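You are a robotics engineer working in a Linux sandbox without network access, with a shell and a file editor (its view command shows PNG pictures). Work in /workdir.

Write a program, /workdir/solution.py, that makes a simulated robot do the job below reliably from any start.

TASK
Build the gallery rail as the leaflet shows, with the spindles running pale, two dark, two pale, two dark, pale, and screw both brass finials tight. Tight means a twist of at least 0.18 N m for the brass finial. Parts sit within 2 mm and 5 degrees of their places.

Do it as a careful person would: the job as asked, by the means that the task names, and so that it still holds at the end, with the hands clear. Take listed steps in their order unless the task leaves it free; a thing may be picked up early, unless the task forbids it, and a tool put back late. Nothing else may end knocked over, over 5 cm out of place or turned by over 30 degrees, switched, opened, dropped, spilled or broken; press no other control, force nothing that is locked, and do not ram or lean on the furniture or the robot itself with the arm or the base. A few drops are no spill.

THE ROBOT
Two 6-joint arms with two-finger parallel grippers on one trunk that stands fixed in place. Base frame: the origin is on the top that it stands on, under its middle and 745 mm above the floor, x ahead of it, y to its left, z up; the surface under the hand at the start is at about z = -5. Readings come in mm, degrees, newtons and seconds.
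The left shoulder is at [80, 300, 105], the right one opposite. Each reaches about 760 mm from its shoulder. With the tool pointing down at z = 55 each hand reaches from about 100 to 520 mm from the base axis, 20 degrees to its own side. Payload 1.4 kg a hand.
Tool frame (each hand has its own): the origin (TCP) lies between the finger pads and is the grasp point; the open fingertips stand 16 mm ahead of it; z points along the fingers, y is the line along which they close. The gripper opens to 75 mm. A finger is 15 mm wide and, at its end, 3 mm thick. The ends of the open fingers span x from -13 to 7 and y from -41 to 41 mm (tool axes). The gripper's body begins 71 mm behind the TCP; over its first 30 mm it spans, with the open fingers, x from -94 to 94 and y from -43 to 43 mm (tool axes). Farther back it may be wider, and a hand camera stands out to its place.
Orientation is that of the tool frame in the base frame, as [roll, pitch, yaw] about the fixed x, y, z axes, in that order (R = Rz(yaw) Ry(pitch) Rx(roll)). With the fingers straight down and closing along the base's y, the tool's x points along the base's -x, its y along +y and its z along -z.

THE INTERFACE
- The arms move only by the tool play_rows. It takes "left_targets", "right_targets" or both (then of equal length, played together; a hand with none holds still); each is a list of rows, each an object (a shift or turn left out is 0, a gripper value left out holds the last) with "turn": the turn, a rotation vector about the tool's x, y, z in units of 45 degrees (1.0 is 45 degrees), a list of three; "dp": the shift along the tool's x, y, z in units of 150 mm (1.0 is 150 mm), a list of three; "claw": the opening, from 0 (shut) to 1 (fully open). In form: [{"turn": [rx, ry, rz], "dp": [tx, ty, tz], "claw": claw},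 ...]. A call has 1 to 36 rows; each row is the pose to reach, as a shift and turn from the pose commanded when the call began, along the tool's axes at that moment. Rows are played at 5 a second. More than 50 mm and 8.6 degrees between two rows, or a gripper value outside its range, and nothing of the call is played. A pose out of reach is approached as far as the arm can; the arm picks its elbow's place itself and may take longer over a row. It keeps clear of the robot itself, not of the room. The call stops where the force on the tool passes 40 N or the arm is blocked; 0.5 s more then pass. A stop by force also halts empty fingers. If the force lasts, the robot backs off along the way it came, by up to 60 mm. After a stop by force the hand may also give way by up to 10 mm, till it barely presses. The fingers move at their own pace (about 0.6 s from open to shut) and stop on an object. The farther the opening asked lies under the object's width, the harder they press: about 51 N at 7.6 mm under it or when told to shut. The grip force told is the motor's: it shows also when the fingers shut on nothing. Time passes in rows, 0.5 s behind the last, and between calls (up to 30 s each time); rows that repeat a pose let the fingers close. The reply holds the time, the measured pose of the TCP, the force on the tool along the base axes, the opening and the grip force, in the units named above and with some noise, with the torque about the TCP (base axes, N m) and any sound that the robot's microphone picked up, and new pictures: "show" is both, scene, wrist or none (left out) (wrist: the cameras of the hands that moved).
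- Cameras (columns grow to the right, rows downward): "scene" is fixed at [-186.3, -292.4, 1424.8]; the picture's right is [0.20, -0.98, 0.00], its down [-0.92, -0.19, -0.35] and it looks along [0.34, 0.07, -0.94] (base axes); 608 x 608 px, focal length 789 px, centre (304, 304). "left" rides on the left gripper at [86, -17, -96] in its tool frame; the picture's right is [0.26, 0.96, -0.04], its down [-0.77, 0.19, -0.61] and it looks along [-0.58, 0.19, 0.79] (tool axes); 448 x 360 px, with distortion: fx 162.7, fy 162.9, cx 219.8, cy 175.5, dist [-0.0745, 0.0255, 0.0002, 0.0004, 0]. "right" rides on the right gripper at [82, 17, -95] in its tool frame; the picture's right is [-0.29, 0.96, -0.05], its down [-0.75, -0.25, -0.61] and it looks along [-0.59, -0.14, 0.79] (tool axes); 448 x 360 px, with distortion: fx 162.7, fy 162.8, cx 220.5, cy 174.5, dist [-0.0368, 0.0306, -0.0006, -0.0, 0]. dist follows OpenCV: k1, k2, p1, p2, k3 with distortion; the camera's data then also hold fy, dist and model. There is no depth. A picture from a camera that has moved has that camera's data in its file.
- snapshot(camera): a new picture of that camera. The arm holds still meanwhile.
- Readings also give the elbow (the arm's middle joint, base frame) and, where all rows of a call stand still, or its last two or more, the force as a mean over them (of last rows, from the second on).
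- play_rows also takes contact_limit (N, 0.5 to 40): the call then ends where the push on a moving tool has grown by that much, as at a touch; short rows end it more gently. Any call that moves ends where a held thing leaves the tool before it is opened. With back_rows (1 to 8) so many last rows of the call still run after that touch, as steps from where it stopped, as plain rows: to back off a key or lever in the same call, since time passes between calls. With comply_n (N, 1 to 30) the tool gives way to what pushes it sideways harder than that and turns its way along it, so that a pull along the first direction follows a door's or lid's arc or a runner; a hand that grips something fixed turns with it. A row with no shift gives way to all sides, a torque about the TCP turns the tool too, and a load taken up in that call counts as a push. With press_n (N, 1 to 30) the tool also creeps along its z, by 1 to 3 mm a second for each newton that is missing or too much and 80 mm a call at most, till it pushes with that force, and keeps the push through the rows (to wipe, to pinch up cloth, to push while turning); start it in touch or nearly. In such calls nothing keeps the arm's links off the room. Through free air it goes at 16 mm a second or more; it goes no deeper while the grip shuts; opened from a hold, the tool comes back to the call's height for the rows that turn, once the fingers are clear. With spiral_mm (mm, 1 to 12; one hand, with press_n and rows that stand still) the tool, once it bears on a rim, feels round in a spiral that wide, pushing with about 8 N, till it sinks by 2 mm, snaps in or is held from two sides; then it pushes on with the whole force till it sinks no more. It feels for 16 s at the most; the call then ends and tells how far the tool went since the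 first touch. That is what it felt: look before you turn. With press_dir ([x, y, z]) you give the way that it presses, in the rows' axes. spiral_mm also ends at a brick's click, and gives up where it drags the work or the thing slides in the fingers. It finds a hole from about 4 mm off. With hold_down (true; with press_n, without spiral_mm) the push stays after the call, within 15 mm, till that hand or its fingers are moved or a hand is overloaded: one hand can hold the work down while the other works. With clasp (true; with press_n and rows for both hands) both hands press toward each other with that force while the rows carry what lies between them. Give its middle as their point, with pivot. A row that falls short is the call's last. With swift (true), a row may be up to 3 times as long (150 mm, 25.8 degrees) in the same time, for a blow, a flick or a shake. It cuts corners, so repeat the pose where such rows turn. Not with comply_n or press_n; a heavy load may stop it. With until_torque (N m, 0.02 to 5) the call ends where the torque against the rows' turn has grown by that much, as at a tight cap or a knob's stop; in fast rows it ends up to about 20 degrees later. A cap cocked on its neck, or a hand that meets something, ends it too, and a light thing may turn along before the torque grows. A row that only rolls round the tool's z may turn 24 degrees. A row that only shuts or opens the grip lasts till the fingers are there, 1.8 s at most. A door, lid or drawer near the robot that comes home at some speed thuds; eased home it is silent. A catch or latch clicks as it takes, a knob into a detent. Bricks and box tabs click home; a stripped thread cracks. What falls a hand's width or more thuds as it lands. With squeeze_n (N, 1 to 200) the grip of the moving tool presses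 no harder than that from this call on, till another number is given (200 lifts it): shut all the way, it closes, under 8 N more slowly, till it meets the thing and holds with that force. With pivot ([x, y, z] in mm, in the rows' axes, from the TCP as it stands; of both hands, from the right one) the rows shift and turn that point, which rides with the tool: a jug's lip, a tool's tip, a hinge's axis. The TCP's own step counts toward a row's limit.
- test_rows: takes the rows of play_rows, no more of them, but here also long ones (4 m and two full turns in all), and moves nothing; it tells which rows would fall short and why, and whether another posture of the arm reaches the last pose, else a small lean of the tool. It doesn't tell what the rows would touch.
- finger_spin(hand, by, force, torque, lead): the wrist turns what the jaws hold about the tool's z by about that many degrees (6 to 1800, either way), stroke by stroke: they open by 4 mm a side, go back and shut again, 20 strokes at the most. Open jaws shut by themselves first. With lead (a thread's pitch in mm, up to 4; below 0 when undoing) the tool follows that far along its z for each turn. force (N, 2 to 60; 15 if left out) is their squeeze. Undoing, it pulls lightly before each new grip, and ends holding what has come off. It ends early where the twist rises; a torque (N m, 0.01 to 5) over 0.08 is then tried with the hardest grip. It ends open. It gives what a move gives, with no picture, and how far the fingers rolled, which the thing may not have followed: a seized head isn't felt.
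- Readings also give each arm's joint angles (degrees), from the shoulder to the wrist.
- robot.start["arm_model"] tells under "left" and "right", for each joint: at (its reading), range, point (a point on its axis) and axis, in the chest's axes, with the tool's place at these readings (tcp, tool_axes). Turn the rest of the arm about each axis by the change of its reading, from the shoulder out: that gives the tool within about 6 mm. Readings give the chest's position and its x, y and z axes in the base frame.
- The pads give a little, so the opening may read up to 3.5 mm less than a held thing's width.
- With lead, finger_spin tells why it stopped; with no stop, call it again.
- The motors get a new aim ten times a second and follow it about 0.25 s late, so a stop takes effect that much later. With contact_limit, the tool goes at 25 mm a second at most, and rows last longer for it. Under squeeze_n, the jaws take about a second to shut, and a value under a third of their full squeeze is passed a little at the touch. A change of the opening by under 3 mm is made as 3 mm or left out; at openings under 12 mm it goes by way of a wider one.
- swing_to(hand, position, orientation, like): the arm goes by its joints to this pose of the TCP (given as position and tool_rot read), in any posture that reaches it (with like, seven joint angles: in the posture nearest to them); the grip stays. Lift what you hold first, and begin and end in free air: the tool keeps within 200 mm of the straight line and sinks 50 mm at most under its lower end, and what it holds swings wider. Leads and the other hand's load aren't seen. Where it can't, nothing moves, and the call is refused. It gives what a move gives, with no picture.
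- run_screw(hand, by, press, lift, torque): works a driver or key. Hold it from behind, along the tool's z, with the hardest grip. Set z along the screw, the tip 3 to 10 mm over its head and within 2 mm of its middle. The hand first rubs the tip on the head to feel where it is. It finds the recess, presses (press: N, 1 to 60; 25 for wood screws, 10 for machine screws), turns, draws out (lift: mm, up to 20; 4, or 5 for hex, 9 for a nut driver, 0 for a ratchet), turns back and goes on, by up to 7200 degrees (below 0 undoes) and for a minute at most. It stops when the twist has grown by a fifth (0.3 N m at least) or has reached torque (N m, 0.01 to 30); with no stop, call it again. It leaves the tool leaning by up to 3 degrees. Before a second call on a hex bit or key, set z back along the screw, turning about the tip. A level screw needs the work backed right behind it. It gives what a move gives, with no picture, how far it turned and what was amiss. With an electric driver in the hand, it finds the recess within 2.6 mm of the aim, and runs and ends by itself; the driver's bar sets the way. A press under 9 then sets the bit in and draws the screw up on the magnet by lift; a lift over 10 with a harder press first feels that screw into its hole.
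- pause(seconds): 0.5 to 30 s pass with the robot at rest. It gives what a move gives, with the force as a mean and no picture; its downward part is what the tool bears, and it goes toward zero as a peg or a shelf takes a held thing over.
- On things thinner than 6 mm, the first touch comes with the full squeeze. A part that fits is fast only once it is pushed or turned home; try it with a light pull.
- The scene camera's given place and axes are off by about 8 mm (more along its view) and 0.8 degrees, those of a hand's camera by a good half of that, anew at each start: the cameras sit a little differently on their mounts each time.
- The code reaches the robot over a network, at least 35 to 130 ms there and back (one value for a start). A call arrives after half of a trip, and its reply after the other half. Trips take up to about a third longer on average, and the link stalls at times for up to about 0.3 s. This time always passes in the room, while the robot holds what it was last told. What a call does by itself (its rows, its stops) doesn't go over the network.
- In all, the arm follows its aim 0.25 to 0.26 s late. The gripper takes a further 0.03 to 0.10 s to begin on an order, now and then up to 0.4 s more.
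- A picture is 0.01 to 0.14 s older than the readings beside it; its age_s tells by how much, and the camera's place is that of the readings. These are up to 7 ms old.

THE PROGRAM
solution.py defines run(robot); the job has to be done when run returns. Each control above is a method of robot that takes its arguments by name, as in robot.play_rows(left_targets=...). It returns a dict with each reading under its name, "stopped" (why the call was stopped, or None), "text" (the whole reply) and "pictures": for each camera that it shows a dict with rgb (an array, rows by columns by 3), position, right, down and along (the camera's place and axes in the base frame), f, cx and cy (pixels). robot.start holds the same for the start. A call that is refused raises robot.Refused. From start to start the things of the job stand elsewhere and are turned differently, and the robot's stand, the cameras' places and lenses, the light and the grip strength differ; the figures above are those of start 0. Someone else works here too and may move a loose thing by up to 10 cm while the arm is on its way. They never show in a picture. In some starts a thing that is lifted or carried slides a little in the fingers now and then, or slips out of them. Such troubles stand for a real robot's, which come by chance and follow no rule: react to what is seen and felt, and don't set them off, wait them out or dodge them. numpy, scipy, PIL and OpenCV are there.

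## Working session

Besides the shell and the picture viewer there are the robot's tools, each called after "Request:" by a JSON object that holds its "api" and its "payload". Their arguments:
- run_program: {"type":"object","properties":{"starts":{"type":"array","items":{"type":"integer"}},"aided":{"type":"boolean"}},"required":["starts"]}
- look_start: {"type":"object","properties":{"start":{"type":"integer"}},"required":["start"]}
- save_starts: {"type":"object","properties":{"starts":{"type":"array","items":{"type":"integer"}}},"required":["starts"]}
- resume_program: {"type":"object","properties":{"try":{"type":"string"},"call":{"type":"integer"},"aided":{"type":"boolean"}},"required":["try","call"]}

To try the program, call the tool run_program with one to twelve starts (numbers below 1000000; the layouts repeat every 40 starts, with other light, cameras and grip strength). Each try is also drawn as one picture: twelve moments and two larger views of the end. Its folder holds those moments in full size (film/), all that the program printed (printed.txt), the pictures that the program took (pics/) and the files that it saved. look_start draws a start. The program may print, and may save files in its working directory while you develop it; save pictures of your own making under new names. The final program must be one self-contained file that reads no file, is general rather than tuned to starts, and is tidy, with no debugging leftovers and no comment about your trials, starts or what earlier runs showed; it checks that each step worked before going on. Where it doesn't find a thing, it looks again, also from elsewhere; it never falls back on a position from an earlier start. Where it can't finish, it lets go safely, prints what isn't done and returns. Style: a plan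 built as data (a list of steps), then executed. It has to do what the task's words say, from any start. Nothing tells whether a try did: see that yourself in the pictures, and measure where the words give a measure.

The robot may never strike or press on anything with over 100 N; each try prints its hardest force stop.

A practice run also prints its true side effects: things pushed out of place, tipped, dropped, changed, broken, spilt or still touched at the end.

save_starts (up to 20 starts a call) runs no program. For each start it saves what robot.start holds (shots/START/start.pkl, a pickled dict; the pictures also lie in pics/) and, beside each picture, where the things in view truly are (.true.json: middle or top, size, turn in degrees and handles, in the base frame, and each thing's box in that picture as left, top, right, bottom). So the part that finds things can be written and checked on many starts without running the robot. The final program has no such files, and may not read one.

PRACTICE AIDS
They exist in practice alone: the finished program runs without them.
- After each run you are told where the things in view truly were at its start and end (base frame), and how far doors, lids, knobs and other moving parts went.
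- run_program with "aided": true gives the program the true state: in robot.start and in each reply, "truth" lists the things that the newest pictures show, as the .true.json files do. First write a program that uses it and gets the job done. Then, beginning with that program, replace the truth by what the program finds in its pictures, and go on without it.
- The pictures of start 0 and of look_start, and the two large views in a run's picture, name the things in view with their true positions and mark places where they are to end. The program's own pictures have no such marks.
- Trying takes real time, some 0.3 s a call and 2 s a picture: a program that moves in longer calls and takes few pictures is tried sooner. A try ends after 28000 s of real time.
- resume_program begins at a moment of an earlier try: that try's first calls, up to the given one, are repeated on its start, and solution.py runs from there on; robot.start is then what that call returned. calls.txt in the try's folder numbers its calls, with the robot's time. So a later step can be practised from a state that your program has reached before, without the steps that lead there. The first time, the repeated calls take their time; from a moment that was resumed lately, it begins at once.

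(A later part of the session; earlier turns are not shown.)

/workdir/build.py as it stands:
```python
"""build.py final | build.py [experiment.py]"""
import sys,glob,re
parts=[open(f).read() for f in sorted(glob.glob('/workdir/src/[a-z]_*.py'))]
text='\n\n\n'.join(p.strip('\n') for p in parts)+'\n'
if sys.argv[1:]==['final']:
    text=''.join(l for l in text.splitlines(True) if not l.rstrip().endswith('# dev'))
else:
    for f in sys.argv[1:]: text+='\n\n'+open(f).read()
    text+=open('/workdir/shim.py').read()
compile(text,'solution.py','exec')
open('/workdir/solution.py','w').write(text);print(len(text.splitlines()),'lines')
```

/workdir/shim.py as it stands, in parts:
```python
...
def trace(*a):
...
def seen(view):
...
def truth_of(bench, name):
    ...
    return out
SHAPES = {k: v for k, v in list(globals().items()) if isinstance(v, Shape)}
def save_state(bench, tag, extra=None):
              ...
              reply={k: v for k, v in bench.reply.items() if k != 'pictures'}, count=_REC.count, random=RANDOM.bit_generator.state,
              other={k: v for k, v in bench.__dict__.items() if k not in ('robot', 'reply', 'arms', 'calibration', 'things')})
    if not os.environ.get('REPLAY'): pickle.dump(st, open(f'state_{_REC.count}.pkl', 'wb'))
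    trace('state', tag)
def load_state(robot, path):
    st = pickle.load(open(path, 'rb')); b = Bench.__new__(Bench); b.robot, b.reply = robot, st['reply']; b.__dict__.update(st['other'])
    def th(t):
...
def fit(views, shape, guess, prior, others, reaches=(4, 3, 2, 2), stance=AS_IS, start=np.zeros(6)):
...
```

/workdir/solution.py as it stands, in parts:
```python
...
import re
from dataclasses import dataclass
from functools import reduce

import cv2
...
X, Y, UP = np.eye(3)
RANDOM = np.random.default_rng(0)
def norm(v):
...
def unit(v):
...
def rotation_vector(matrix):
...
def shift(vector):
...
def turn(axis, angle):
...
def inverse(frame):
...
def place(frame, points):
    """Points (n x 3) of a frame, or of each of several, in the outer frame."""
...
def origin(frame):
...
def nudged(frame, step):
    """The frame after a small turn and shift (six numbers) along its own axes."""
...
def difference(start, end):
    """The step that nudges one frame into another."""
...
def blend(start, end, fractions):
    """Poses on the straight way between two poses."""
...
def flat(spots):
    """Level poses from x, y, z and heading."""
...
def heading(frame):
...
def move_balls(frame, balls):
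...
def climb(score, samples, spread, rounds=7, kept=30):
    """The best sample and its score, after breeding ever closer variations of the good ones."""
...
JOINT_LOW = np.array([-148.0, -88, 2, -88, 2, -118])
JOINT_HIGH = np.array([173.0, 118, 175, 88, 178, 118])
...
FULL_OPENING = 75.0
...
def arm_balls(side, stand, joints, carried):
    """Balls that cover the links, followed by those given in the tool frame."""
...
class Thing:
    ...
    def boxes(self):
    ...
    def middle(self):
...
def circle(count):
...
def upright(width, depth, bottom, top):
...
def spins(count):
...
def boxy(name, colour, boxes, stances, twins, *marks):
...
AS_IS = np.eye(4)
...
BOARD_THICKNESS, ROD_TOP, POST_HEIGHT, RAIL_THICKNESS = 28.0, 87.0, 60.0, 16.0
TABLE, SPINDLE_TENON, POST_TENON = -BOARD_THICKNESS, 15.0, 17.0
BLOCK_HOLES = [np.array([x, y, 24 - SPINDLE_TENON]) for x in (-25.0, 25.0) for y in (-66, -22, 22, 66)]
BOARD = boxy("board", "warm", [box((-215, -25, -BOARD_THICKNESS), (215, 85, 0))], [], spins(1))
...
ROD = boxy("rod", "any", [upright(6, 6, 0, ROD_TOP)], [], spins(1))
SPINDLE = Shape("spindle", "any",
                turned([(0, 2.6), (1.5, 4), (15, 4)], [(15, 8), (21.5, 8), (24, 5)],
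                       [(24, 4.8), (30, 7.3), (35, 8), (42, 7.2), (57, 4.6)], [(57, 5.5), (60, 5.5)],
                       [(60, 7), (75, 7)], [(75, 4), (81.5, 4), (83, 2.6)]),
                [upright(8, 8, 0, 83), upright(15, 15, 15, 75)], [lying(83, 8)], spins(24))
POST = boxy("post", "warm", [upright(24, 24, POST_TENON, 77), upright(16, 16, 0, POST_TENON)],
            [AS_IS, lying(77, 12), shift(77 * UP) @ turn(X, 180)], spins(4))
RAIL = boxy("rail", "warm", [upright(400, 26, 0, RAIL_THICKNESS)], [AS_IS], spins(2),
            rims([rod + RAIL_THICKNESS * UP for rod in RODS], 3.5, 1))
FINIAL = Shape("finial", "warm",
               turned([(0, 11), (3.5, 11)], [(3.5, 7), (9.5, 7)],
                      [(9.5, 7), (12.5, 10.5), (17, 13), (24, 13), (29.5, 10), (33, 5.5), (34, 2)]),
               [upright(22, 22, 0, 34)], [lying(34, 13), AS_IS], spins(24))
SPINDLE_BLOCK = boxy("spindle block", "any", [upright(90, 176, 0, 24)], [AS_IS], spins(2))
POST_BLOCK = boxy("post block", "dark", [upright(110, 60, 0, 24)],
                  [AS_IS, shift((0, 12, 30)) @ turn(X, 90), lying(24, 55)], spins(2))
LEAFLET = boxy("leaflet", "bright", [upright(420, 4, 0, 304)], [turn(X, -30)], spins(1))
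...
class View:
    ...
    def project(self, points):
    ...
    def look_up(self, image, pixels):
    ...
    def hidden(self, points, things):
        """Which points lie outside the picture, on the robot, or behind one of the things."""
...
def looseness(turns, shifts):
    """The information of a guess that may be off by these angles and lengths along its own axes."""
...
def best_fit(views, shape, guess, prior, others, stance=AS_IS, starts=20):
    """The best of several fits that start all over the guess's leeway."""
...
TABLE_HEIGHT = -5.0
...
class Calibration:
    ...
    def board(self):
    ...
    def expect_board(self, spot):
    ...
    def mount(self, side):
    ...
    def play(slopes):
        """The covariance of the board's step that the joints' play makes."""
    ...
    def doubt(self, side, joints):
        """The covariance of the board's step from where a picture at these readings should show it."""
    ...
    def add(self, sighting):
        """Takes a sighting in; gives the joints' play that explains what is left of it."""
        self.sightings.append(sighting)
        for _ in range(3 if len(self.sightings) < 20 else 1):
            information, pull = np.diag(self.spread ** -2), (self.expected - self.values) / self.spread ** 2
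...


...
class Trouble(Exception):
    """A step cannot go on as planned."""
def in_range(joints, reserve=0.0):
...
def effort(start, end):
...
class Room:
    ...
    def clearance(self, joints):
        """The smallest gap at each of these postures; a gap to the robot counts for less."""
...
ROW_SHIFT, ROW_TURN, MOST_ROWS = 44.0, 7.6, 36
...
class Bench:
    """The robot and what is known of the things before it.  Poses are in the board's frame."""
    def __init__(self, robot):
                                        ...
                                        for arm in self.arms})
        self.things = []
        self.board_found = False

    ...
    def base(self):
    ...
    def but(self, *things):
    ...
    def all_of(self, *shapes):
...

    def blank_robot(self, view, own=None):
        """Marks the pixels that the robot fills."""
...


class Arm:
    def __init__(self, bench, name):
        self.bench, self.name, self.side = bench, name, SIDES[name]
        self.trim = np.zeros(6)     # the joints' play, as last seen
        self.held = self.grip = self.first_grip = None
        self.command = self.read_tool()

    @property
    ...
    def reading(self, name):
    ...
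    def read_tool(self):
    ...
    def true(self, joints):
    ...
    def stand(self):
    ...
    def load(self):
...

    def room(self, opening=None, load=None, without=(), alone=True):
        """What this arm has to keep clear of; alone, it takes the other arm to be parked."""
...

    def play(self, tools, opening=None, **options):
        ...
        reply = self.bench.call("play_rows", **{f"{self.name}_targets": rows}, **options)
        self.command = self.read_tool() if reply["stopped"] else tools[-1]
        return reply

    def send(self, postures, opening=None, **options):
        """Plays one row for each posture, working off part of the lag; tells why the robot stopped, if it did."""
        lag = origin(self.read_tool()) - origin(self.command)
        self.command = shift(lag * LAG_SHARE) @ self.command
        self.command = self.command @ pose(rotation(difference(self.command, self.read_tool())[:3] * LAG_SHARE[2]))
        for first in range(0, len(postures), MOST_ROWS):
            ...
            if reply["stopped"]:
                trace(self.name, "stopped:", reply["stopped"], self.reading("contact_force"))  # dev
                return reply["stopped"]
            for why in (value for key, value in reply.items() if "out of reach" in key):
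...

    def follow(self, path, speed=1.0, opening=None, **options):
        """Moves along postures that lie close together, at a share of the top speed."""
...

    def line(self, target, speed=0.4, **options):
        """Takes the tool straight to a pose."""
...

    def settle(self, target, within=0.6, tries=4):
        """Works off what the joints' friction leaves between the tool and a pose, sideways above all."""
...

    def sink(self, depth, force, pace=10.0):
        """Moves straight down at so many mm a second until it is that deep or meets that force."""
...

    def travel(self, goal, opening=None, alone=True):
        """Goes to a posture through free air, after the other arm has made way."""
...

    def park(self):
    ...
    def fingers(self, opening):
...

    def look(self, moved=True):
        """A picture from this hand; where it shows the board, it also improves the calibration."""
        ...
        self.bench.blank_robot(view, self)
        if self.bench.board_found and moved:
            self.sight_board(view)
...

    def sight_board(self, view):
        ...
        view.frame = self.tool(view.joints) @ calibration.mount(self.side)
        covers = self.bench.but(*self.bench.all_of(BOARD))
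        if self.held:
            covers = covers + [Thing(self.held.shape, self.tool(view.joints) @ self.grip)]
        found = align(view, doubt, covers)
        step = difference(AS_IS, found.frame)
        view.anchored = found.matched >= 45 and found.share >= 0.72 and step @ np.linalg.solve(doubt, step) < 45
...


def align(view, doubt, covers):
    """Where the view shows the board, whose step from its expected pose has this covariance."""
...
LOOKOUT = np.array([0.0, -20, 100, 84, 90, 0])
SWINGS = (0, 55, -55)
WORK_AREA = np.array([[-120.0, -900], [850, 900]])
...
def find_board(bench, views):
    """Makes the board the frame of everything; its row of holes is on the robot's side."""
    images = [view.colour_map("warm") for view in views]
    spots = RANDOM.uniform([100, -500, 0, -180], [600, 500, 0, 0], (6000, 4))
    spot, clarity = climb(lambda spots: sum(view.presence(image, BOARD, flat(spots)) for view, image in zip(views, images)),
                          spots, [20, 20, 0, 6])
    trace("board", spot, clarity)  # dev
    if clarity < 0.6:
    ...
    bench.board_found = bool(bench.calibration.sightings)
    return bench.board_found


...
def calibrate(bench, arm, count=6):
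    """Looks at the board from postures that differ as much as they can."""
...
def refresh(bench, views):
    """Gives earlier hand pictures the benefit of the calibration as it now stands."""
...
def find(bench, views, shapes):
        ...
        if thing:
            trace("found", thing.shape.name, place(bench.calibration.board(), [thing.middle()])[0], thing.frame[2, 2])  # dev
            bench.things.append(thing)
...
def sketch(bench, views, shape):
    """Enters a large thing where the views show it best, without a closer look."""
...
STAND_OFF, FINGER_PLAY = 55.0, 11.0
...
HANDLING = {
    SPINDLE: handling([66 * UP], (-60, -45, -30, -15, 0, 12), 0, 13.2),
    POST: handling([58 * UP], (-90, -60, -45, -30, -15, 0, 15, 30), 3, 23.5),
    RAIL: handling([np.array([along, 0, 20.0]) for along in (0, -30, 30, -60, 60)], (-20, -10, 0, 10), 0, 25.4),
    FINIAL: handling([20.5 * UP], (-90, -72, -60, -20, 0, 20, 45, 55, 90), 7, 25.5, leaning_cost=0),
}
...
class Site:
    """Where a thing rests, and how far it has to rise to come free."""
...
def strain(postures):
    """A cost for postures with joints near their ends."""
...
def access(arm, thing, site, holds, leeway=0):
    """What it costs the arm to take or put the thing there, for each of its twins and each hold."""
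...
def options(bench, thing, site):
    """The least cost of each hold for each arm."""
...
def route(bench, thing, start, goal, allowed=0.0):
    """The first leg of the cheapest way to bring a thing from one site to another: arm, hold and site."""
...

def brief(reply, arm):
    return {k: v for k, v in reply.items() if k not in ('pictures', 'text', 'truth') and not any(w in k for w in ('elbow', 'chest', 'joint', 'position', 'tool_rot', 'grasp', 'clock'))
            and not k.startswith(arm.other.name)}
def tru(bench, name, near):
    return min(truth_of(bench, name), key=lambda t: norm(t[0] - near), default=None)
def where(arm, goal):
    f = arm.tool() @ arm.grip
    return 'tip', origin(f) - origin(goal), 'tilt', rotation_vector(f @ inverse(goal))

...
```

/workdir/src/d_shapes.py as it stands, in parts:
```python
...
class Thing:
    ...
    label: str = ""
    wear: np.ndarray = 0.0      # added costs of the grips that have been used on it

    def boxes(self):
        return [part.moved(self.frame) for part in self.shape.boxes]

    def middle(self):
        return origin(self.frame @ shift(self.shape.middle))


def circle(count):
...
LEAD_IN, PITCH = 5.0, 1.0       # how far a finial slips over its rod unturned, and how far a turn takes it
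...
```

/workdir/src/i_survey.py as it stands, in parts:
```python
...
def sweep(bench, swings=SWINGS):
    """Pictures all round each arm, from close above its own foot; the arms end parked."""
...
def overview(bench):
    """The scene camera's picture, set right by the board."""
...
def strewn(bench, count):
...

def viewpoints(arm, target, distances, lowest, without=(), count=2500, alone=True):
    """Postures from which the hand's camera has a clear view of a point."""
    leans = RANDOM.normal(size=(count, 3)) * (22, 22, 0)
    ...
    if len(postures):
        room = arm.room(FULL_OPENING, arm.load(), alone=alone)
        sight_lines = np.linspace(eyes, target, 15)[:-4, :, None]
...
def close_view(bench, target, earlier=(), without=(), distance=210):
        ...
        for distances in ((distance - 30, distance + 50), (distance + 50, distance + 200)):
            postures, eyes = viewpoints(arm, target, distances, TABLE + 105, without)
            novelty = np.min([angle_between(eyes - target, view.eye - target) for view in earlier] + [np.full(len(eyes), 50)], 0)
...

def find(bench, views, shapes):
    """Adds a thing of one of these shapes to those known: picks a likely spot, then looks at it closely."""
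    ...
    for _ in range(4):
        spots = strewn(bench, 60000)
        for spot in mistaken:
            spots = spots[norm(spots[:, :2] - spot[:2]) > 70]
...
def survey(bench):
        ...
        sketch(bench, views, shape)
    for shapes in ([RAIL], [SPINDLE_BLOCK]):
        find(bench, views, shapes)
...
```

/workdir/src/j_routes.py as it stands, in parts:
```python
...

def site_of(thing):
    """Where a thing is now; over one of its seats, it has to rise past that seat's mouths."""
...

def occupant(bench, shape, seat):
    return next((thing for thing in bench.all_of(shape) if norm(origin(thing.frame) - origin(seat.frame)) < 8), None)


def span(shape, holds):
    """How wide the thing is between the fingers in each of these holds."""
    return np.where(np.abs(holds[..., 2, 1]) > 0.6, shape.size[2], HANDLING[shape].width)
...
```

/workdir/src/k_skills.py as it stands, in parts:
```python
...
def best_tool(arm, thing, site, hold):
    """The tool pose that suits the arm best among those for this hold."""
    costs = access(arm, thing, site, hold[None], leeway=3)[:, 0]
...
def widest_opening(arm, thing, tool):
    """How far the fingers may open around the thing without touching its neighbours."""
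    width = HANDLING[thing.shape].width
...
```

```bash
cd /workdir && cat > src/k_sight.py <<'E'

# ----------------------------------------------------------------------------- keeping an eye on things

IN_HAND = looseness((0.8, 1, 2), (1.5, 1.5, 1.5))


def sight_resting(bench, views, thing):
    """Refines where a thing rests; tells whether it is there at all."""
    prior = {RAIL: looseness((0.5, 0.3, 1.5), (0.5, 4, 1.5)),
             FINIAL: looseness((0.5, 0.5, 8), (4, 4, 1))}.get(thing.shape, looseness((0.5, 0.5, 6), (3.5, 3.5, 1)))
    level = flat([*thing.middle()[:2], TABLE, heading(thing.frame)])
    stance = inverse(level) @ thing.frame
    found = best_fit(views, thing.shape, level, prior, bench.but(thing), stance, starts=10)
    trace("sight", thing.shape.name, found.matched, found.share, difference(level, found.frame))  # dev
    if found.share > thing.least_share():
        thing.frame = found.frame @ stance
    return found.share > thing.least_share()


def height(shape, frame, seat):
    """How far the higher end of a thing at this pose is above a seat."""
    tips = HANDLING[shape].tips
    return (place(frame, tips) - place(seat, tips))[:, 2].max()


def sight_seated(bench, views, thing, seat):
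    """Tells whether a thing shows in or over a seat, and notes at what height."""
    prior = looseness((1.5, 1.5, 0.3) if thing.shape is RAIL else 1, (0.7, 0.7, 6))
    found = best_fit(views, thing.shape, shift(UP) @ seat, prior, bench.but(thing, *bench.all_of(ROD)), starts=10)
    above = height(thing.shape, found.frame, seat)
    trace("seated?", thing.shape.name, found.matched, found.share, above, difference(seat, found.frame), true_place(bench, thing.shape, seat))  # dev
    if found.share > thing.least_share():
        thing.frame = seat if above < 3.5 else found.frame
    return found.share > thing.least_share()


def steadied(bench, view, near):
    """The view, set right by the post below a point if it shows too little of the board."""
    for post in bench.all_of(POST):
        if not view.anchored and norm((origin(post.frame) - near)[:2]) < 30:
            found = fit([view], POST, post.frame, looseness(0.05, (2, 2, 1)), bench.but(post, *bench.all_of(ROD)) + bench.loads())
            trace("steadied", view.arm.name, found.matched, found.share, origin(post.frame) - origin(found.frame))  # dev
            if found.matched > 15 and found.share > 0.55:
                view.frame = shift(origin(post.frame) - origin(found.frame)) @ view.frame
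    return view


def pictures_of_work(arm):
    """A picture from the hand, and one from the other hand if that is watching."""
    views = [steadied(arm.bench, arm.look(), origin(arm.tool()))]
    if arm.other.watched is not None:
        views.append(steadied(arm.bench, arm.other.look(), arm.other.watched))
    return views


def sight_held(arm, afresh=False):
    """Refines how the held thing sits in the fingers, and looks further if it may have slid in them."""
    views, shape = pictures_of_work(arm), arm.held.shape
    tool, covers = arm.tool(views[0].joints), arm.bench.but(*arm.bench.all_of(ROD))
    depth = np.append(np.zeros(3), unit(place(arm.grip, [shape.middle])[0] - origin(arm.bench.calibration.mount(arm.side))))
    unseen = np.outer(depth, depth) * (len(views) == 1)
    found = fit(views, shape, tool, IN_HAND + 10 * unseen, covers, stance=arm.first_grip)
    if afresh or found.share < 0.7:
        slipped = looseness((1, 4, 2), (15 if shape is RAIL and len(views) > 1 else 5, 1.5, 5))
        other = best_fit(views, shape, tool, slipped + unseen / 4, covers, arm.first_grip)
        trace("   afresh", found.matched, found.share, "->", other.matched, other.share, difference(tool, other.frame))  # dev
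        if other.share > max(arm.held.least_share(), found.share + (0 if afresh and len(views) > 1 else 0.15)):
            arm.first_grip, found = inverse(tool) @ other.frame @ arm.first_grip, replace(other, frame=tool)
    if found.share > arm.held.least_share():
        arm.grip = inverse(tool) @ found.frame @ arm.first_grip
    trace("in hand", [int(view.anchored) for view in views], found.matched, found.share, difference(tool, found.frame), true_place(arm.bench, shape, arm.load_frame()))  # dev
    return found.share > arm.held.least_share()


def watch(arm, seat):
    """Has the other hand watch the held thing go to its seat, from a side that tells most."""
    bench, watcher, shape = arm.bench, arm.other, arm.held.shape
    room = watcher.room(FULL_OPENING, alone=False)
    for tool in (seat @ inverse(arm.grip), seat @ inverse(arm.grip) @ shift(-STAND_OFF * UP)):
        balls = arm_balls(arm.side, arm.stand(), arm.true(arm.posture(tool)), arm.balls())
        room.robot = np.vstack([room.robot, balls[balls[:, 3] > 8]])
    hand, own_eye = move_balls(arm.tool(), arm.balls()), origin(arm.tool() @ bench.calibration.mount(arm.side))
    probes, choices = place(arm.load_frame(), shape.inside), []
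    for tip, distances in itertools.product(place(arm.load_frame(), HANDLING[shape].tips), ((160, 250), (250, 420))):
        postures, eyes = viewpoints(watcher, tip - 15 * UP, distances, 40, room, bench.all_of(BOARD, ROD, POST, RAIL), 5000)
        rays = probes[np.argsort(norm(probes - tip))[:20], None] - eyes[:, None, None]
        along = np.clip(((hand[:, :3] - eyes[:, None, None]) * rays).sum(-1) / norm(rays) ** 2, 0, 0.96)[..., None]
        visible = (norm(eyes[:, None, None] + along * rays - hand[:, :3]) > hand[:, 3] + 4).all(-1).mean(-1)
        across = norm(np.cross(unit(eyes - tip), X if shape is RAIL else unit(own_eye - tip)))
        merit = visible * across * (1.5 - unit(eyes - tip)[:, 2]) / norm(eyes - tip)
        choices += [(value, posture, tip) for value, posture in zip(merit, postures)]
    if choices:
        _, posture, tip = max(choices, key=lambda choice: choice[0])
        watcher.travel(posture, FULL_OPENING, alone=False)
        watcher.watched = tip
        trace("watch", len(choices), origin(watcher.tool() @ bench.calibration.mount(watcher.side)) - tip, own_eye - tip)  # dev
    sight_held(arm, afresh=True)


def paleness(bench, views, spindles):
    """How much brighter than the middle of them each spindle shows, as a logarithm; NaN if it is out of sight."""
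    totals, counts = np.zeros((2, len(spindles)))
    for view in views:
        levels = np.full(len(spindles), np.nan)
        for number, spindle in enumerate(spindles):
            points = place(spindle.frame, np.arange(28, 74, 3)[:, None] * UP)
            points = points[~view.hidden(points, bench.but(spindle))]
            if len(points) >= 4:
                levels[number] = np.log(max(np.median(view.look_up(view.rgb[..., 0], view.project(points))), 1))
        shown = np.isfinite(levels)
        if shown.sum() > len(spindles) / 2:
            totals[shown] += levels[shown] - (levels[shown].min() + levels[shown].max()) / 2
            counts += shown
    return np.where(counts > 0, totals / np.maximum(counts, 1), np.nan)


def tell_colours(bench, views=()):
    """Labels half of the spindles as pale and half as dark; gives the pictures that it went by."""
    spindles, views = bench.all_of(SPINDLE), list(views)
    for _ in range(5):
        levels = paleness(bench, views, spindles)
        dark, pale = np.split(np.sort(levels), 2)
        trace("paleness", levels)  # dev
        if len(views) >= 2 and np.isfinite(levels).all() and pale[0] - dark[-1] > 0.2:
            for spindle, level in zip(spindles, levels):
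                spindle.label = "pale" if level >= pale[0] else "dark"
            return views
        views.append(close_view(bench, np.mean([each.middle() for each in spindles], 0), views, spindles, 230))
    raise Trouble("the pale and the dark spindles cannot be told apart")
E
git mv 2>/dev/null; rm src/k_skills.py; cat > src/l_skills.py <<'E'

# ----------------------------------------------------------------------------- taking and putting

HOVER = 5.0
PECKS = np.vstack([np.zeros((4, 3)), 1.4 * circle(4), 2.4 * circle(8)[1::2]])


def best_tool(arm, thing, site, grip):
    """The tool pose that suits the arm best among those for this hold."""
    costs = access(arm, thing, site, grip[None], leeway=4)[:, 0]
    if not np.isfinite(costs.min()):
        raise Trouble(f"the {arm.name} hand cannot get there with the {thing.shape.name}")
    tools = site.frame @ thing.shape.twins @ grip
    return tools[(costs + effort(arm.joints, arm.posture(tools)) / 600).argmin()]


def widest_opening(arm, thing, tool):
    """How far the fingers may open around the thing without touching its neighbours."""
    postures = arm.true(arm.posture(tool @ shift(np.linspace(0, -STAND_OFF, 5)[:, None] * UP)))
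    openings = span(thing.shape, inverse(thing.frame) @ tool) + np.array([24, 19, 15, FINGER_PLAY])
    gaps = [min(arm.room(opening, without=[thing]).clearance(postures).min(), 6) for opening in openings]
    return openings[np.argmax(gaps + openings / 5)]


def back_off(arm, opening, distance=STAND_OFF):
    arm.relax()
    arm.held = None
    arm.fingers(opening)
    arm.line(arm.tool() @ shift(-distance * UP), 0.3, partly=True)


def take(arm, thing, grip, exact):
    """Grips a thing with this hold and lifts it clear."""
    bench, site, name = arm.bench, site_of(thing), thing.shape.name
    tool = best_tool(arm, thing, site, grip)
    opening, grip, views = widest_opening(arm, thing, tool), inverse(thing.frame) @ tool, []
    arm.travel(arm.posture(tool @ shift(-STAND_OFF * UP)), opening)
    thing.doubtful = True
    for distance in (22, 0):
        views.append(arm.look())
        if not sight_resting(bench, views, thing):
            arm.line(tool @ shift(-STAND_OFF * UP), partly=True)
            raise Trouble(f"the {name} does not show where it was")
        tool = thing.frame @ grip
        if arm.line(tool @ shift(-distance * UP), 0.25, contact_limit=10):
            break
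    else:
        arm.settle(tool, 1.0, 2)
    if norm(origin(arm.tool()) - origin(tool)) > 6:
        back_off(arm, opening)
        raise Trouble(f"the hand met something on its way to the {name}")
    arm.fingers(0)
    trace("gripped", arm.opening, difference(tool, arm.tool()), true_place(bench, thing.shape, thing.frame))  # dev
    excess = arm.opening - HANDLING[thing.shape].width
    if excess < -4 or exact and excess > 3:
        back_off(arm, opening)
        raise Trouble(f"the fingers did not close squarely on the {name}")
    arm.grip = arm.first_grip = nudged(AS_IS, difference(arm.tool(), tool) * (0, 1, 0, 1, 0, 1)) @ inverse(grip)
    arm.held = thing
    bench.things.remove(thing)
    arm.line(shift(site.rise * UP) @ arm.tool(), 0.25, partly=True)


def aim(arm, frame, tries=4):
    """Brings the held thing to a pose, by eye; tells whether it showed well."""
    tips = HANDLING[arm.held.shape].tips
    for _ in range(tries):
        arm.line(frame @ inverse(arm.grip), 0.25)
        shows = sight_held(arm)
        misses = place(arm.load_frame(), tips) - place(frame, tips)
        trace("aim", misses.ravel(), rotation_vector(arm.load_frame() @ inverse(frame)))  # dev
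        if norm(misses[:, :2]).max() < 0.5 + 0.2 * len(tips):
            break
    return shows


def above(arm, seat):
    return height(arm.held.shape, arm.load_frame(), seat)


def enter(arm, seat, mouth):
    """Gets the held thing started in its hole or on its rod, by pecking at the spot."""
    for number, offset in enumerate(PECKS):
        if number == 2 and arm.other.watched is None:
            arm.line(shift((mouth + HOVER) * UP) @ seat @ inverse(arm.grip), 0.25)
            watch(arm, seat)
        aim(arm, shift(offset + (mouth + HOVER) * UP) @ seat, 6 if arm.held.shape is RAIL else 4)
        arm.sink(above(arm, seat) - mouth + min(15, 2.2 * mouth), 9)
        sight_held(arm)
        trace("PECK", number, above(arm, seat) - mouth, arm.reading("contact_force"))  # dev
        if above(arm, seat) < mouth - min(6, mouth / 2):
            return
        arm.relax()
    raise Trouble(f"the {arm.held.shape.name} does not find its way in")


def press_home(arm, seat):
    """Takes a thing that has entered down to its seat, stirring it if it catches."""
    if above(arm, seat) > 40:
        arm.line(shift(24 * UP) @ seat @ inverse(arm.grip), 0.1, contact_limit=12)
        aim(arm, shift(22 * UP) @ seat, 2)
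    for force, stir in ((12, 0), (12, 3), (26, 4)):
        arm.sink(above(arm, seat) + 1.3 * force - 4, force, stir)
        sight_held(arm)
        trace("PRESS", force, above(arm, seat), arm.reading("contact_force"))  # dev
        if above(arm, seat) < 3:
            return
        arm.relax()


def put(arm, site):
    """Carries the held thing to a site, lets go of it there, and looks whether it stays."""
    bench, thing = arm.bench, arm.held
    seat = best_tool(arm, thing, site, inverse(arm.grip)) @ arm.grip
    arm.travel(arm.posture(shift(site.rise * UP) @ seat @ inverse(arm.grip)))
    if site.mouths:
        if thing.shape in (RAIL, FINIAL) or not sight_held(arm, afresh=True):
            watch(arm, seat)
        enter(arm, seat, site.mouths[0])
        press_home(arm, seat)
    else:
        arm.line(shift(8 * UP) @ seat @ inverse(arm.grip), 0.25)
        arm.sink(above(arm, seat) + 6, 9)
    thing.frame = arm.load_frame()
    bench.things.append(thing)
    back_off(arm, arm.opening + FINGER_PLAY + 2)
    if site.mouths:
        stays = sight_seated(bench, pictures_of_work(arm), thing, seat) and thing.frame is seat
    else:
        stays = sight_resting(bench, [arm.look()], thing)
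    if not stays:
        raise Trouble(f"the {thing.shape.name} does not show where it was put")
    thing.doubtful = False


def carry(arm, thing, grip, site):
    take(arm, thing, grip, exact=bool(site.mouths))
    put(arm, site)


def bring(bench, thing, goal):
    """Takes a thing to a site, by way of other places where one grip does not do."""
    for _ in range(4):
        arm, grip, site = route(bench, thing, options(bench, thing, site_of(thing)), goal)
        carry(arm, thing, grip, site)
        if site is goal:
            return
    raise Trouble(f"the {thing.shape.name} gets no nearer to its place")
E
cat > src/m_screwing.py <<'E'

# ----------------------------------------------------------------------------- screwing

SNUG, TIGHT = 0.15, 0.38        # twists in N m
FULL_THREAD = 360 * (ROD_TOP - LEAD_IN - POST_HEIGHT - RAIL_THICKNESS) / PITCH
WAYS_IN = np.array([(0, 0, -50), (-35, 0, -30), (35, 0, -30), (-45, 0, -12), (55, 0, -12)])


@dataclass
class Turner:
    """A hand that turns a finial on its rod, stroke by stroke."""
    arm: Arm
    finial: Thing
    grip: np.ndarray
    angles: np.ndarray          # the headings along one stroke that screws it down

    def tools(self, angles):
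        return shift(origin(self.finial.frame)) @ turn(UP, angles) @ self.grip

    def angle(self):
        return (heading(self.arm.tool() @ inverse(self.grip)) - self.angles.mean() + 180) % 360 - 180 + self.angles.mean()

    def swing(self, angle, speed=1.0, **options):
        return self.arm.follow(self.arm.posture(self.tools(np.linspace(self.angle(), angle, 50))), speed, **options)

    def way_in(self):
        """The heading at which the open hand gets around the finial best, and the pose to start from."""
        angles = self.angles[::2]
        tools = self.tools(angles)[:, None, None] @ shift(np.linspace(0.25, 1, 4)[:, None] * WAYS_IN[:, None])
        postures = self.arm.posture(tools)
        gaps = self.arm.room(60).clearance(self.arm.true(postures.reshape(-1, 6))).reshape(postures.shape[:-1])
        merit = np.minimum(gaps, 14).min(-1) - strain(postures).max(-1) - 100 * ~in_range(postures).all(-1)
        angle, way = np.unravel_index((merit - WAYS_IN[:, 2] / 15).argmax(), merit.shape)
        return angles[angle], tools[angle, way, -1]

    def stroke(self, start, end, speed, twist):
        """Grips at one heading and turns toward another; gives how far, and whether that twist ended it."""
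        self.swing(start, opening=42)
        self.arm.fingers(0)
        if abs(self.arm.opening - HANDLING[FINIAL].width) > 4:
            self.finial.doubtful = True
            raise Trouble("the finial is not between the fingers")
        before = self.angle()
        stopped = self.swing(end, speed, until_torque=twist)
        turned = before - self.angle()
        trace("stroke", turned, bool(stopped), self.arm.reading("torque"), self.arm.reading("contact_force"), self.arm.opening)  # dev
        self.arm.fingers(42)
        return turned, "torque" in (stopped or "")

    def screw_down(self):
        """Turns until the finial stands firm against the full twist."""
        finial, first, twist, idle = self.finial, self.angles[0], SNUG, 0
        while finial.turned < 2 * FULL_THREAD and idle < 4:
            turned, snug = self.stroke(first, self.angles[-1], 1.0, twist)
            if snug or finial.turned > 1.1 * FULL_THREAD:
                further, firm = self.stroke(first, self.angles[:13][-1], 0.25, TIGHT)
                if firm:
                    finial.turned += turned
                    return
                turned, twist = turned + further, min(twist + 0.05, TIGHT)
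            finial.turned, idle = finial.turned + turned, (idle + 1) * (turned < 10)
            finial.frame = shift([*origin(finial.frame)[:2], ROD_TOP - LEAD_IN - PITCH * min(finial.turned, FULL_THREAD) / 360])
        finial.turned, finial.doubtful = 0.0, True
        raise Trouble("the finial does not get tight")


def best_turner(bench, finial):
    """The hand and hold that make the longest strokes while leaning least."""
    angles, choices = np.arange(360, -360, -5.0), []
    for arm, lean in itertools.product(bench.arms, (0, -12, 12, -25, 25, -40, 40, -60)):
        turner = Turner(arm, finial, hold(BARREL, lean, 3), angles)
        postures = arm.posture(turner.tools(angles))
        good = in_range(postures, 3)
        if good.any():
            good[good] = arm.room(42, without=[finial]).clearance(arm.true(postures[good])) > 4
        for run in ndimage.find_objects(ndimage.label(good)[0]):
            choices.append((len(angles[run][:41]) / (1 + abs(lean) / 25), replace(turner, angles=angles[run])))
    merit, turner = max(choices, key=lambda choice: choice[0], default=(0, None))
    if merit < 2:
        raise Trouble("no hand has room to turn the finial")
    trace("turner", turner.arm.name, merit, turner.grip[2, 2], turner.angles[[0, -1]])  # dev
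    return turner


def tighten(bench, seat):
    fit_part(bench, FINIAL, seat)
    finial = occupant(bench, FINIAL, seat)
    turner = best_turner(bench, finial)
    arm, (angle, outside) = turner.arm, turner.way_in()
    arm.travel(arm.posture(outside), 60)
    arm.look()
    try:
        if arm.line(turner.tools(angle), 0.25, contact_limit=10):
            raise Trouble("the hand met something on its way to the finial")
        arm.look()
        arm.settle(turner.tools(angle), 1.0, 2)
        turner.screw_down()
    finally:
        arm.relax()
        arm.fingers(42)
        turner.swing(angle)
        arm.line(outside, 0.3, partly=True, opening=60)
    trace("tightened", finial.turned, arm.look() and true_place(bench, FINIAL, shift(-6 * UP) @ seat.frame))  # dev
    if finial.turned < FULL_THREAD - 500:
        raise Trouble("the finial binds before it is down")
E
cat > src/n_recovery.py <<'E'

# ----------------------------------------------------------------------------- putting things right

def propped(shape, tilt):
    """A stance with the thing's axis tilted and its lowest corner on the table."""
    corners = place(turn(Y, tilt), np.vstack(shape.pieces))
    return shift((-corners[:, 0].mean(), 0, -corners[:, 2].min())) @ turn(Y, tilt)


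def set_down(arm):
    """Puts what the hand holds on a free part of the table, as near to a stance of its own as the grip allows."""
    thing = arm.held
    thing.frame = arm.load_frame()
    arm.relax()
    arm.line(shift(site_of(thing).rise * UP) @ arm.tool(), 0.25, partly=True)
    for stance in thing.shape.stances + [propped(thing.shape, tilt) for tilt in (70, 50, 25)]:
        sites = table_sites(arm.bench, thing, [stance], 40)
        costs = [access(arm, thing, site, inverse(arm.grip)[None]).min() for site in sites]
        if np.isfinite(costs).any():
            with suppress(Trouble):
                put(arm, sites[np.argmin(costs)])
        if not arm.held:
            return
    raise Trouble(f"there is no place to put the {thing.shape.name} down")


def block_sites(bench):
    return [Site(block.frame @ shift(hole), (SPINDLE_TENON,)) for block in bench.all_of(SPINDLE_BLOCK) for hole in BLOCK_HOLES]


def refind(bench, views, thing):
    """Where a thing that is not among the known ones lies: around its last place, else anywhere."""
    found = find(bench, views, [thing.shape], thing.middle())
    found = found or find(bench, views + sweep(bench) + [overview(bench)], [thing.shape])
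    if not found:
        raise Trouble(f"the {thing.shape.name} is nowhere to be seen")
    bench.things.remove(found)
    return found.frame


def follow_block(bench, views):
    """Finds the spindle block again, and with it the spindles that stand in it."""
    block, = bench.all_of(SPINDLE_BLOCK)
    riders = [block] + [each for each in (occupant(bench, SPINDLE, site) for site in block_sites(bench)) if each]
    with bench.imagined(without=riders):
        frames = refind(bench, views, block) @ SPINDLE_BLOCK.twins
    move = frames[norm(difference(block.frame, frames)[:, :3]).argmin()] @ inverse(block.frame)
    for thing in riders:
        thing.frame = move @ thing.frame


def hunt(bench, thing):
    """Looks for a thing that may not be where it is thought to be."""
    def niches(sites):
        return [site for site in sites if norm((origin(site.frame) - origin(thing.frame))[:2]) < 15]

    before, views = thing.middle(), []
    in_block = thing.shape is SPINDLE and niches(block_sites(bench))
    if not in_block and not niches(SEATS[thing.shape]):
        thing.frame = shift((min(before[2], TABLE + 40) - before[2]) * UP) @ thing.frame
    for _ in range(2):
        views.append(close_view(bench, thing.middle(), views, bench.near(thing.middle()) + [thing], max(230, 0.7 * thing.shape.size.max())))
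    if in_block:
        follow_block(bench, list(views))
    places = niches(SEATS[thing.shape] + block_sites(bench) * (thing.shape is SPINDLE))
    if not any(sight_seated(bench, views, thing, site.frame) for site in places):
        with bench.imagined(without=[thing]):
            thing.frame = refind(bench, views, thing)
    thing.doubtful, thing.false_alarms = False, (thing.false_alarms + 1) * (norm(thing.middle() - before) < 6)
    trace("hunted", thing.shape.name, thing.middle() - before, true_place(bench, thing.shape, thing.frame))  # dev


def recover(bench):
    """Empties the hands and looks for everything whose place is in doubt."""
    for arm in bench.arms:
        if arm.held:
            set_down(arm)
    for thing in [thing for thing in bench.things if thing.doubtful]:
        hunt(bench, thing)
E
cat > src/o_plan.py <<'E'

# ----------------------------------------------------------------------------- the plan

PATTERN = ("pale", "dark", "dark", "pale", "pale", "dark", "dark", "pale")
ATTEMPTS = 7


def look_around(bench):
    survey(bench)
    tell_colours(bench)


def lay_finials_ready(bench):
    """Moves finials out from where the finished rail would bar the way to them."""
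    for finial in bench.all_of(FINIAL):
        now = options(bench, finial, site_of(finial))
        with bench.imagined(added=[Thing(GALLERY, AS_IS)]):
            if options(bench, finial, site_of(finial)).min() <= now.min() + 3:
                continue
            arm, grip, site = route(bench, finial, now, SEATS[FINIAL][0], direct=False)
        carry(arm, finial, grip, site)


def fit_part(bench, shape, seat, label=""):
    """Sees to it that a part of this kind sits in the seat."""
    part = occupant(bench, shape, seat)
    if part and part.label != label:
        bring(bench, part, next(site for site in block_sites(bench) if not occupant(bench, shape, site)))
    elif part:
        if height(shape, part.frame, seat.frame) > 1:
            bring(bench, part, seat)
        return
    fitted = [occupant(bench, shape, each) for each in SEATS[shape]]
    spare = [thing for thing in bench.all_of(shape) if thing.label == label
             and (thing not in fitted or shape is SPINDLE and PATTERN[fitted.index(thing)] != label)]
    there = options(bench, spare[0], seat)
    others = [options(bench, spare[0], each) for each, thing in zip(SEATS[shape], fitted) if each is not seat and not thing
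              and shape is not SPINDLE]

    def cost(thing):
        here = options(bench, thing, site_of(thing)) + thing.wear
        ways = [min((here + goal).min(), here.min() + goal.min() + REGRIP, 99) for goal in [there] + others]
        return ways[0] - 0.9 * sum(ways[1:])

    bring(bench, min(spare, key=cost), seat)


def check_row(bench, steps):
    """Looks at posts and spindles together, and does over what is not as it should be."""
    for step in steps:
        step.action(bench, *step.arguments)
    views = tell_colours(bench)
    for thing in bench.all_of(SPINDLE):
        seat = thing.frame
        thing.doubtful = not (sight_seated(bench, views, thing, seat) and thing.frame is seat)
    recover(bench)
    for step in steps:
        step.action(bench, *step.arguments)


def clear_hands(bench):
    for arm in sorted(bench.arms, key=lambda arm: arm.watched is None):
        arm.park()


@dataclass
class Step:
    text: str
    action: Callable
    arguments: tuple = ()


def make_plan():
    ends = ("left", "right")
    row = [Step(f"set the {end} post on its rod", fit_part, (POST, seat)) for end, seat in zip(ends, SEATS[POST])]
    row += [Step(f"stand a {colour} spindle in hole {number + 1}", fit_part, (SPINDLE, SEATS[SPINDLE][number], colour))
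            for number, colour in enumerate(PATTERN)]
    return [Step("find the board and the parts", look_around),
            Step("lay the finials within reach", lay_finials_ready),
            *row,
            Step("check the row", check_row, (row,)),
            Step("lay the top rail on", fit_part, (RAIL, SEATS[RAIL][0])),
            *(Step(f"put the {end} finial on its rod", fit_part, (FINIAL, seat)) for end, seat in zip(ends, SEATS[FINIAL])),
            *(Step(f"screw the {end} finial tight", tighten, (seat,)) for end, seat in zip(ends, SEATS[FINIAL])),
            Step("take the hands clear", clear_hands)]


def succeeds(bench, step):
    for _ in range(ATTEMPTS):
        try:
            recover(bench)
            step.action(bench, *step.arguments)
            save_state(bench, step.text)  # dev
            return True
        except Trouble as trouble:
            print(f"Trying to {step.text}: {trouble}.")
            save_state(bench, f"TROUBLE {trouble}")  # dev
    return False


def give_up(bench):
    """Lets go of everything as gently as it can."""
    for arm in bench.arms:
        with suppress(Trouble):
            if arm.held:
                set_down(arm)
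        with suppress(Trouble):
            if arm.held:
                arm.sink(origin(arm.tool())[2] - TABLE, 9)
                back_off(arm, arm.opening + FINGER_PLAY)
    with suppress(Trouble):
        clear_hands(bench)


def execute(bench, plan):
    for number, step in enumerate(plan):
        bench.step = step.text  # dev
        if not succeeds(bench, step):
            give_up(bench)
            print("Not done: " + "; ".join(step.text for step in plan[number:]) + ".")
            return
    print("The gallery rail is built and both finials are tight.")


def run(robot):
    execute(Bench(robot), make_plan())
E
python - <<'E'
def sub(f,*pairs):
    s=open(f).read()
    for a,b in zip(pairs[::2],pairs[1::2]):
        assert s.count(a)==1,(f,a,s.count(a)); s=s.replace(a,b)
    open(f,'w').write(s)
open('ed.py','w').write('''def sub(f,*pairs):
    import glob
    f=f if '.' in f else glob.glob(f'/workdir/src/{f}_*.py')[0]
    s=open(f).read()
    for a,b in zip(pairs[::2],pairs[1::2]):
        if isinstance(a,tuple):
            i=s.index(a[0]);j=s.index(a[1],i+1) if a[1] else len(s);s=s[:i]+b+s[j:];continue
        assert s.count(a)==1,(f,a,s.count(a)); s=s.replace(a,b)
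    open(f,'w').write(s)
''')
from ed import sub
sub('a','from dataclasses import dataclass\nfrom functools import reduce\n','from contextlib import contextmanager, suppress\nfrom dataclasses import dataclass, replace\nfrom functools import reduce\nfrom typing import Callable\n')
sub('d','''    wear: np.ndarray = 0.0      # added costs of the grips that have been used on it
''','''    wear: np.ndarray = 0.0      # added costs of the grips that have been used on it
    turned: float = 0.0         # how far it has been screwed down
    doubtful: bool = False      # it may not be where the frame says
    false_alarms: int = 0       # how often it was missed and then found in the same place

    def least_share(self):
        """How much of its outline has to show for it to count as seen."""
        return (0.35 if self.shape is FINIAL else 0.5) * 0.7 ** self.false_alarms
''','SPINDLE_BLOCK = ','GALLERY = boxy("gallery", "warm", [upright(400, 26, 0, POST_HEIGHT + RAIL_THICKNESS)], [], spins(1))\nSPINDLE_BLOCK = ')
sub('f','''        self.sightings.append(sighting)
''','''        self.sightings = [each for each in self.sightings
                          if each.side != sighting.side or norm(each.joints - sighting.joints) > 2] + [sighting]
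''')
sub('h','''    def blank_robot(''','''    def near(self, point):
        return [thing for thing in self.things if min(part.distance(point) for part in thing.boxes()) < 15]

    def loads(self):
        return [Thing(arm.held.shape, arm.load_frame()) for arm in self.arms if arm.held]

    @contextmanager
    def imagined(self, added=(), without=()):
        """Lets things count as there, or as not there, for a while."""
        self.things = self.but(*without) + list(added)
        try:
            yield
        finally:
            self.things = self.but(*added) + list(without)

    def blank_robot(''',
'''        self.held = self.grip = self.first_grip = None
''','''        self.held = self.grip = self.first_grip = None
        self.watched = None         # the point of the other hand's work that it has its camera on
''',
'''    def room(''','''    def load_frame(self):
        return self.tool() @ self.grip

    def room(''',
'''        self.command = self.read_tool() if reply["stopped"] else tools[-1]
''','''        self.command = self.read_tool() if reply["stopped"] else tools[-1]
        if reply["stopped"] and "grew" not in reply["stopped"] or "sound" in reply["text"]: trace("REPLY", brief(reply, self))  # dev
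        if self.held and self.opening < self.held.shape.size.min() / 2 - 1:
            thing, self.held = self.held, None
            thing.frame = self.load_frame()
            self.bench.things = self.bench.but(thing) + [thing]
            raise Trouble(f"the {thing.shape.name} slipped out of the fingers")
''',
'''                trace(self.name, "stopped:", reply["stopped"], self.reading("contact_force"))  # dev
''','',
('    def line(','    def settle('),'''    def line(self, target, speed=0.4, partly=False, **options):
        """Takes the tool straight to a pose or, partly, as far toward it as the arm reaches."""
        start = self.tool()
        step = difference(start, target)
        path = self.posture(blend(start, target, np.linspace(0, 1, int(max(norm(step[:3]), norm(step[3:]) / 4)) + 2)))
        reached = np.append(((path < JOINT_LOW - 3) | (path > JOINT_HIGH + 3)).any(-1), True).argmax()
        if reached < len(path) and not partly:
            raise Trouble(f"the {self.name} arm does not reach that far")
        return self.follow(path[:reached], speed, **options) if reached > 1 else None

''',
('    def sink(','    def travel('),'''    def sink(self, depth, force, stir=0.0):
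        """Moves down, in circles of so many mm, until it is that deep or meets that force."""
        steps = np.linspace(0, -depth, min(int(abs(depth) / (0.8 if stir else 2)) + 2, MOST_ROWS))[1:, None]
        tools = shift(steps * self.stand()[2, :3] + stir * np.resize(circle(8), (len(steps), 3))) @ self.command
        return self.play(tools, contact_limit=force)["stopped"]

    def relax(self):
        """Takes the strain off whatever the hand presses on."""
        step = difference(self.command, self.read_tool())
        if norm(step) > 4:
            self.play(blend(self.command, self.read_tool(), np.linspace(0, 1, int(norm(step) / 7) + 3)[1:MOST_ROWS]))

''',
'''        self.trim = np.zeros(6)
        for _ in range(4):''','''        self.trim, self.watched = np.zeros(6), None
        for _ in range(4):''',
'def look(self, moved=True):','def look(self):',
'self.bench.board_found and moved:','self.bench.board_found:',
('        covers = self.bench.but(*self.bench.all_of(BOARD))\n','        step = difference(AS_IS, found.frame)'),'        found = align(view, doubt, self.bench.but(*self.bench.all_of(BOARD)) + self.bench.loads())\n')
sub('i',('def viewpoints(','    """Postures from'),'def viewpoints(arm, target, distances, lowest, room=None, without=(), count=2500):\n',
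'room = arm.room(FULL_OPENING, arm.load(), alone=alone)','room = room or arm.room(FULL_OPENING, arm.load())',
'TABLE + 105, without)','TABLE + 105, without=without)',
'def find(bench, views, shapes):','def find(bench, views, shapes, around=None):',
'''        spots = strewn(bench, 60000)
        for spot in mistaken''','''        spots = strewn(bench, 60000) if around is None else scattered(around, 160, 15000)
        for spot in mistaken''',
('    for shapes in ([RAIL], [SPINDLE_BLOCK]):',None),'''    for kinds in [[RAIL], [SPINDLE_BLOCK]] + [[POST, FINIAL]] * 4:
        shapes = [shape for shape in kinds if len(bench.all_of(shape)) < 2]
        thing = find(bench, views, shapes)
        if not thing:
            views += sweep(bench, (85, 28, -28, -85))
            thing = find(bench, views, shapes)
        if not thing:
            raise Trouble(f"a {shapes[0].name} is nowhere to be seen")
        if thing.shape is SPINDLE_BLOCK:
            bench.things += [Thing(SPINDLE, thing.frame @ shift(hole)) for hole in BLOCK_HOLES]
''')
sub('j',('def occupant(','def span('),'''def occupant(bench, shape, seat):
    """The thing that is in a seat or stuck on its way into it."""
    return next((thing for thing in bench.all_of(shape) if over(thing, seat)), None)


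''',
('def site_of(','def occupant('),'''def over(thing, seat):
    offset = origin(thing.frame) - origin(seat.frame)
    return norm(offset[:2]) < 6 and offset[2] > -10 and thing.frame[2, 2] > 0.95


def site_of(thing):
    """Where a thing is now; over one of its seats, it has to rise past that seat's mouths."""
    for seat in SEATS[thing.shape]:
        if over(thing, seat):
            return Site(thing.frame, (seat.mouths[0] + origin(seat.frame)[2] - origin(thing.frame)[2],))
    return Site(thing.frame)


''')
sub('shim.py','SHAPES = {','''def brief(reply, arm):
    return {k: v for k, v in reply.items() if k not in ('pictures', 'text', 'truth') and not any(w in k for w in ('elbow', 'chest', 'joint', 'position', 'tool_rot', 'grasp', 'clock', 'mean', 'torque'))
            and not k.startswith(arm.other.name)}
def true_place(bench, shape, frame):
    m = origin(frame @ shift(shape.middle))
    t = min(truth_of(bench, {'rail': 'top rail'}.get(shape.name, shape.name)), key=lambda t: norm(t[0] - m), default=None)
    return 'T?' if t is None else f'T{np.round(t[0] - m, 1)}{t[1]}'
SHAPES = {''',"trace('state', tag)","trace('STATE', tag)")
E
sed -n '/^def survey/,$p' src/i_survey.py | head -12; python build.py; python -m pyflakes solution.py 2>&1 | head
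```

```text
def survey(bench):
    views = sweep(bench) + [overview(bench)]
    if not find_board(bench, views):
        views += sweep(bench, (80, 28, -28, -80))
        if not find_board(bench, views):
            raise Trouble("the board is nowhere to be seen")
    views = [view for view in views if view.arm] + [overview(bench)]
    refresh(bench, views)
    sketch(bench, views, LEAFLET)
    for arm in bench.arms:
        views += calibrate(bench, arm)
    refresh(bench, views)
2171 lines
python3.13: No module named pyflakes
```

```bash
cd /workdir && python - <<'E'
from ed import sub
sub('i',('def survey(',None),'''def survey_board(bench):
    """Finds the board and learns each arm's errors by it."""
    views = bench.views
    for swings in (SWINGS, WIDER_SWINGS):
        if not bench.board_found:
            views += sweep(bench, swings)
            find_board(bench, views + [overview(bench)])
            refresh(bench, views)
    if not bench.board_found:
        raise Trouble("the board is nowhere to be seen")
    views.append(overview(bench))
    sketch(bench, views, LEAFLET)
    for arm in bench.arms:
        views += calibrate(bench, arm)
    refresh(bench, views)
    trace("calibration", bench.calibration.values[:4], [sum(s.side == k for s in bench.calibration.sightings) for k in (1, -1)])  # dev
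    for shape in (LEAFLET, POST_BLOCK):
        sketch(bench, views, shape)


def survey_parts(bench):
    for kinds, count in (([RAIL], 1), ([SPINDLE_BLOCK], 1), ([POST, FINIAL], 2)):
        while shapes := [shape for shape in kinds if len(bench.all_of(shape)) < count]:
            thing = find(bench, bench.views, shapes)
            if not thing:
                bench.views = sweep(bench, WIDER_SWINGS) + [overview(bench)]
                raise Trouble(f"a {shapes[0].name} is still missing")
            if thing.shape is SPINDLE_BLOCK:
                bench.things += [Thing(SPINDLE, thing.frame @ shift(hole)) for hole in BLOCK_HOLES]
''','SWINGS = (0, 55, -55)','SWINGS, WIDER_SWINGS = (0, 55, -55), (80, 28, -28, -80)',
'''place(bench.calibration.board(), [thing.middle()])[0], thing.frame[2, 2])''','''place(bench.calibration.board(), [thing.middle()])[0], thing.frame[2, 2], true_place(bench, thing.shape, thing.frame))''',
'''    spots = RANDOM.uniform([100, -500, 0, -180], [600, 500, 0, 0], (6000, 4))
    spot, clarity = climb(lambda spots: sum(view.presence(image, BOARD, flat(spots)) for view, image in zip(views, images)),
                          spots, [20, 20, 0, 6])
''','''    level = BOARD_THICKNESS + TABLE_HEIGHT

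    def presence(spots):
        return np.array([view.presence(image, BOARD, bench.base() @ flat(spots)) for view, image in zip(views, images)])

    spot, clarity = climb(lambda spots: presence(spots).sum(0),
                          RANDOM.uniform([100, -500, level, -180], [600, 500, level, 0], (6000, 4)), [20, 20, 0, 6])
''',
'''        return False
    order = np.argsort([-view.presence(image, BOARD, flat([spot]))[0] for view, image in zip(views, images)])
    bench.calibration.expect_board(spot + bench.calibration.values[:4])''','''        return
    order = np.argsort(-presence([spot])[:, 0])
    bench.calibration.expect_board(spot)''','    return bench.board_found\n','')
sub('h','        self.things = []\n','        self.things, self.views = [], []\n')
sub('o',('def look_around','def lay_finials_ready'),'','Step("find the board and the parts", look_around),','''Step("find the board", survey_board),
            Step("find the parts", survey_parts),
            Step("tell the pale spindles from the dark ones", tell_colours),''')
sub('shim.py',"'calibration', 'things')}","'calibration', 'things', 'views')}","b.__dict__.update(st['other'])","b.__dict__.update(st['other']); b.views = []")
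E
cat > mkresume.py <<'E'
"""mkresume.py 026_start9 123 [extra exp files]: builds a solution that goes on from that saved state"""
import sys,os
open('/workdir/exp/r.py','w').write(f'''def run(robot):
    bench, _ = load_state(robot, '/workdir/runs/{sys.argv[1]}/state_{sys.argv[2]}.pkl')
    plan = make_plan()
    execute(bench, plan[[s.text for s in plan].index(bench.step):])
''')
os.system('cd /workdir; python build.py exp/r.py '+' '.join(sys.argv[3:]))
E
cat > lint.py <<'E'
"""names that are used but never bound, and top-level names that are never used"""
import ast,builtins,sys,symtable
src=open('/workdir/solution.py').read();top=symtable.symtable(src,'s','exec');G={s.get_name() for s in top.get_symbols() if s.is_assigned() or s.is_imported()};used=set()
def walk(t):
    for s in t.get_symbols():
        if s.is_referenced() and s.is_global():
            used.add(s.get_name())
            if s.get_name() not in G and not hasattr(builtins,s.get_name()): print('undefined',s.get_name(),'in',t.get_name())
    for c in t.get_children(): walk(c)
walk(top);print('unused',G-used)
tree=ast.parse(src);attrs={n.attr for n in ast.walk(tree) if isinstance(n,ast.Attribute) and isinstance(n.ctx,ast.Load)}
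print('unused methods',{f.name for c in ast.walk(tree) if isinstance(c,ast.ClassDef) for f in c.body if isinstance(f,ast.FunctionDef) and not f.name.startswith('__')}-attrs)
E
python build.py; python lint.py
```

```text
2175 lines
unused {'leaning_cost', 'load_state'}
unused methods set()
```

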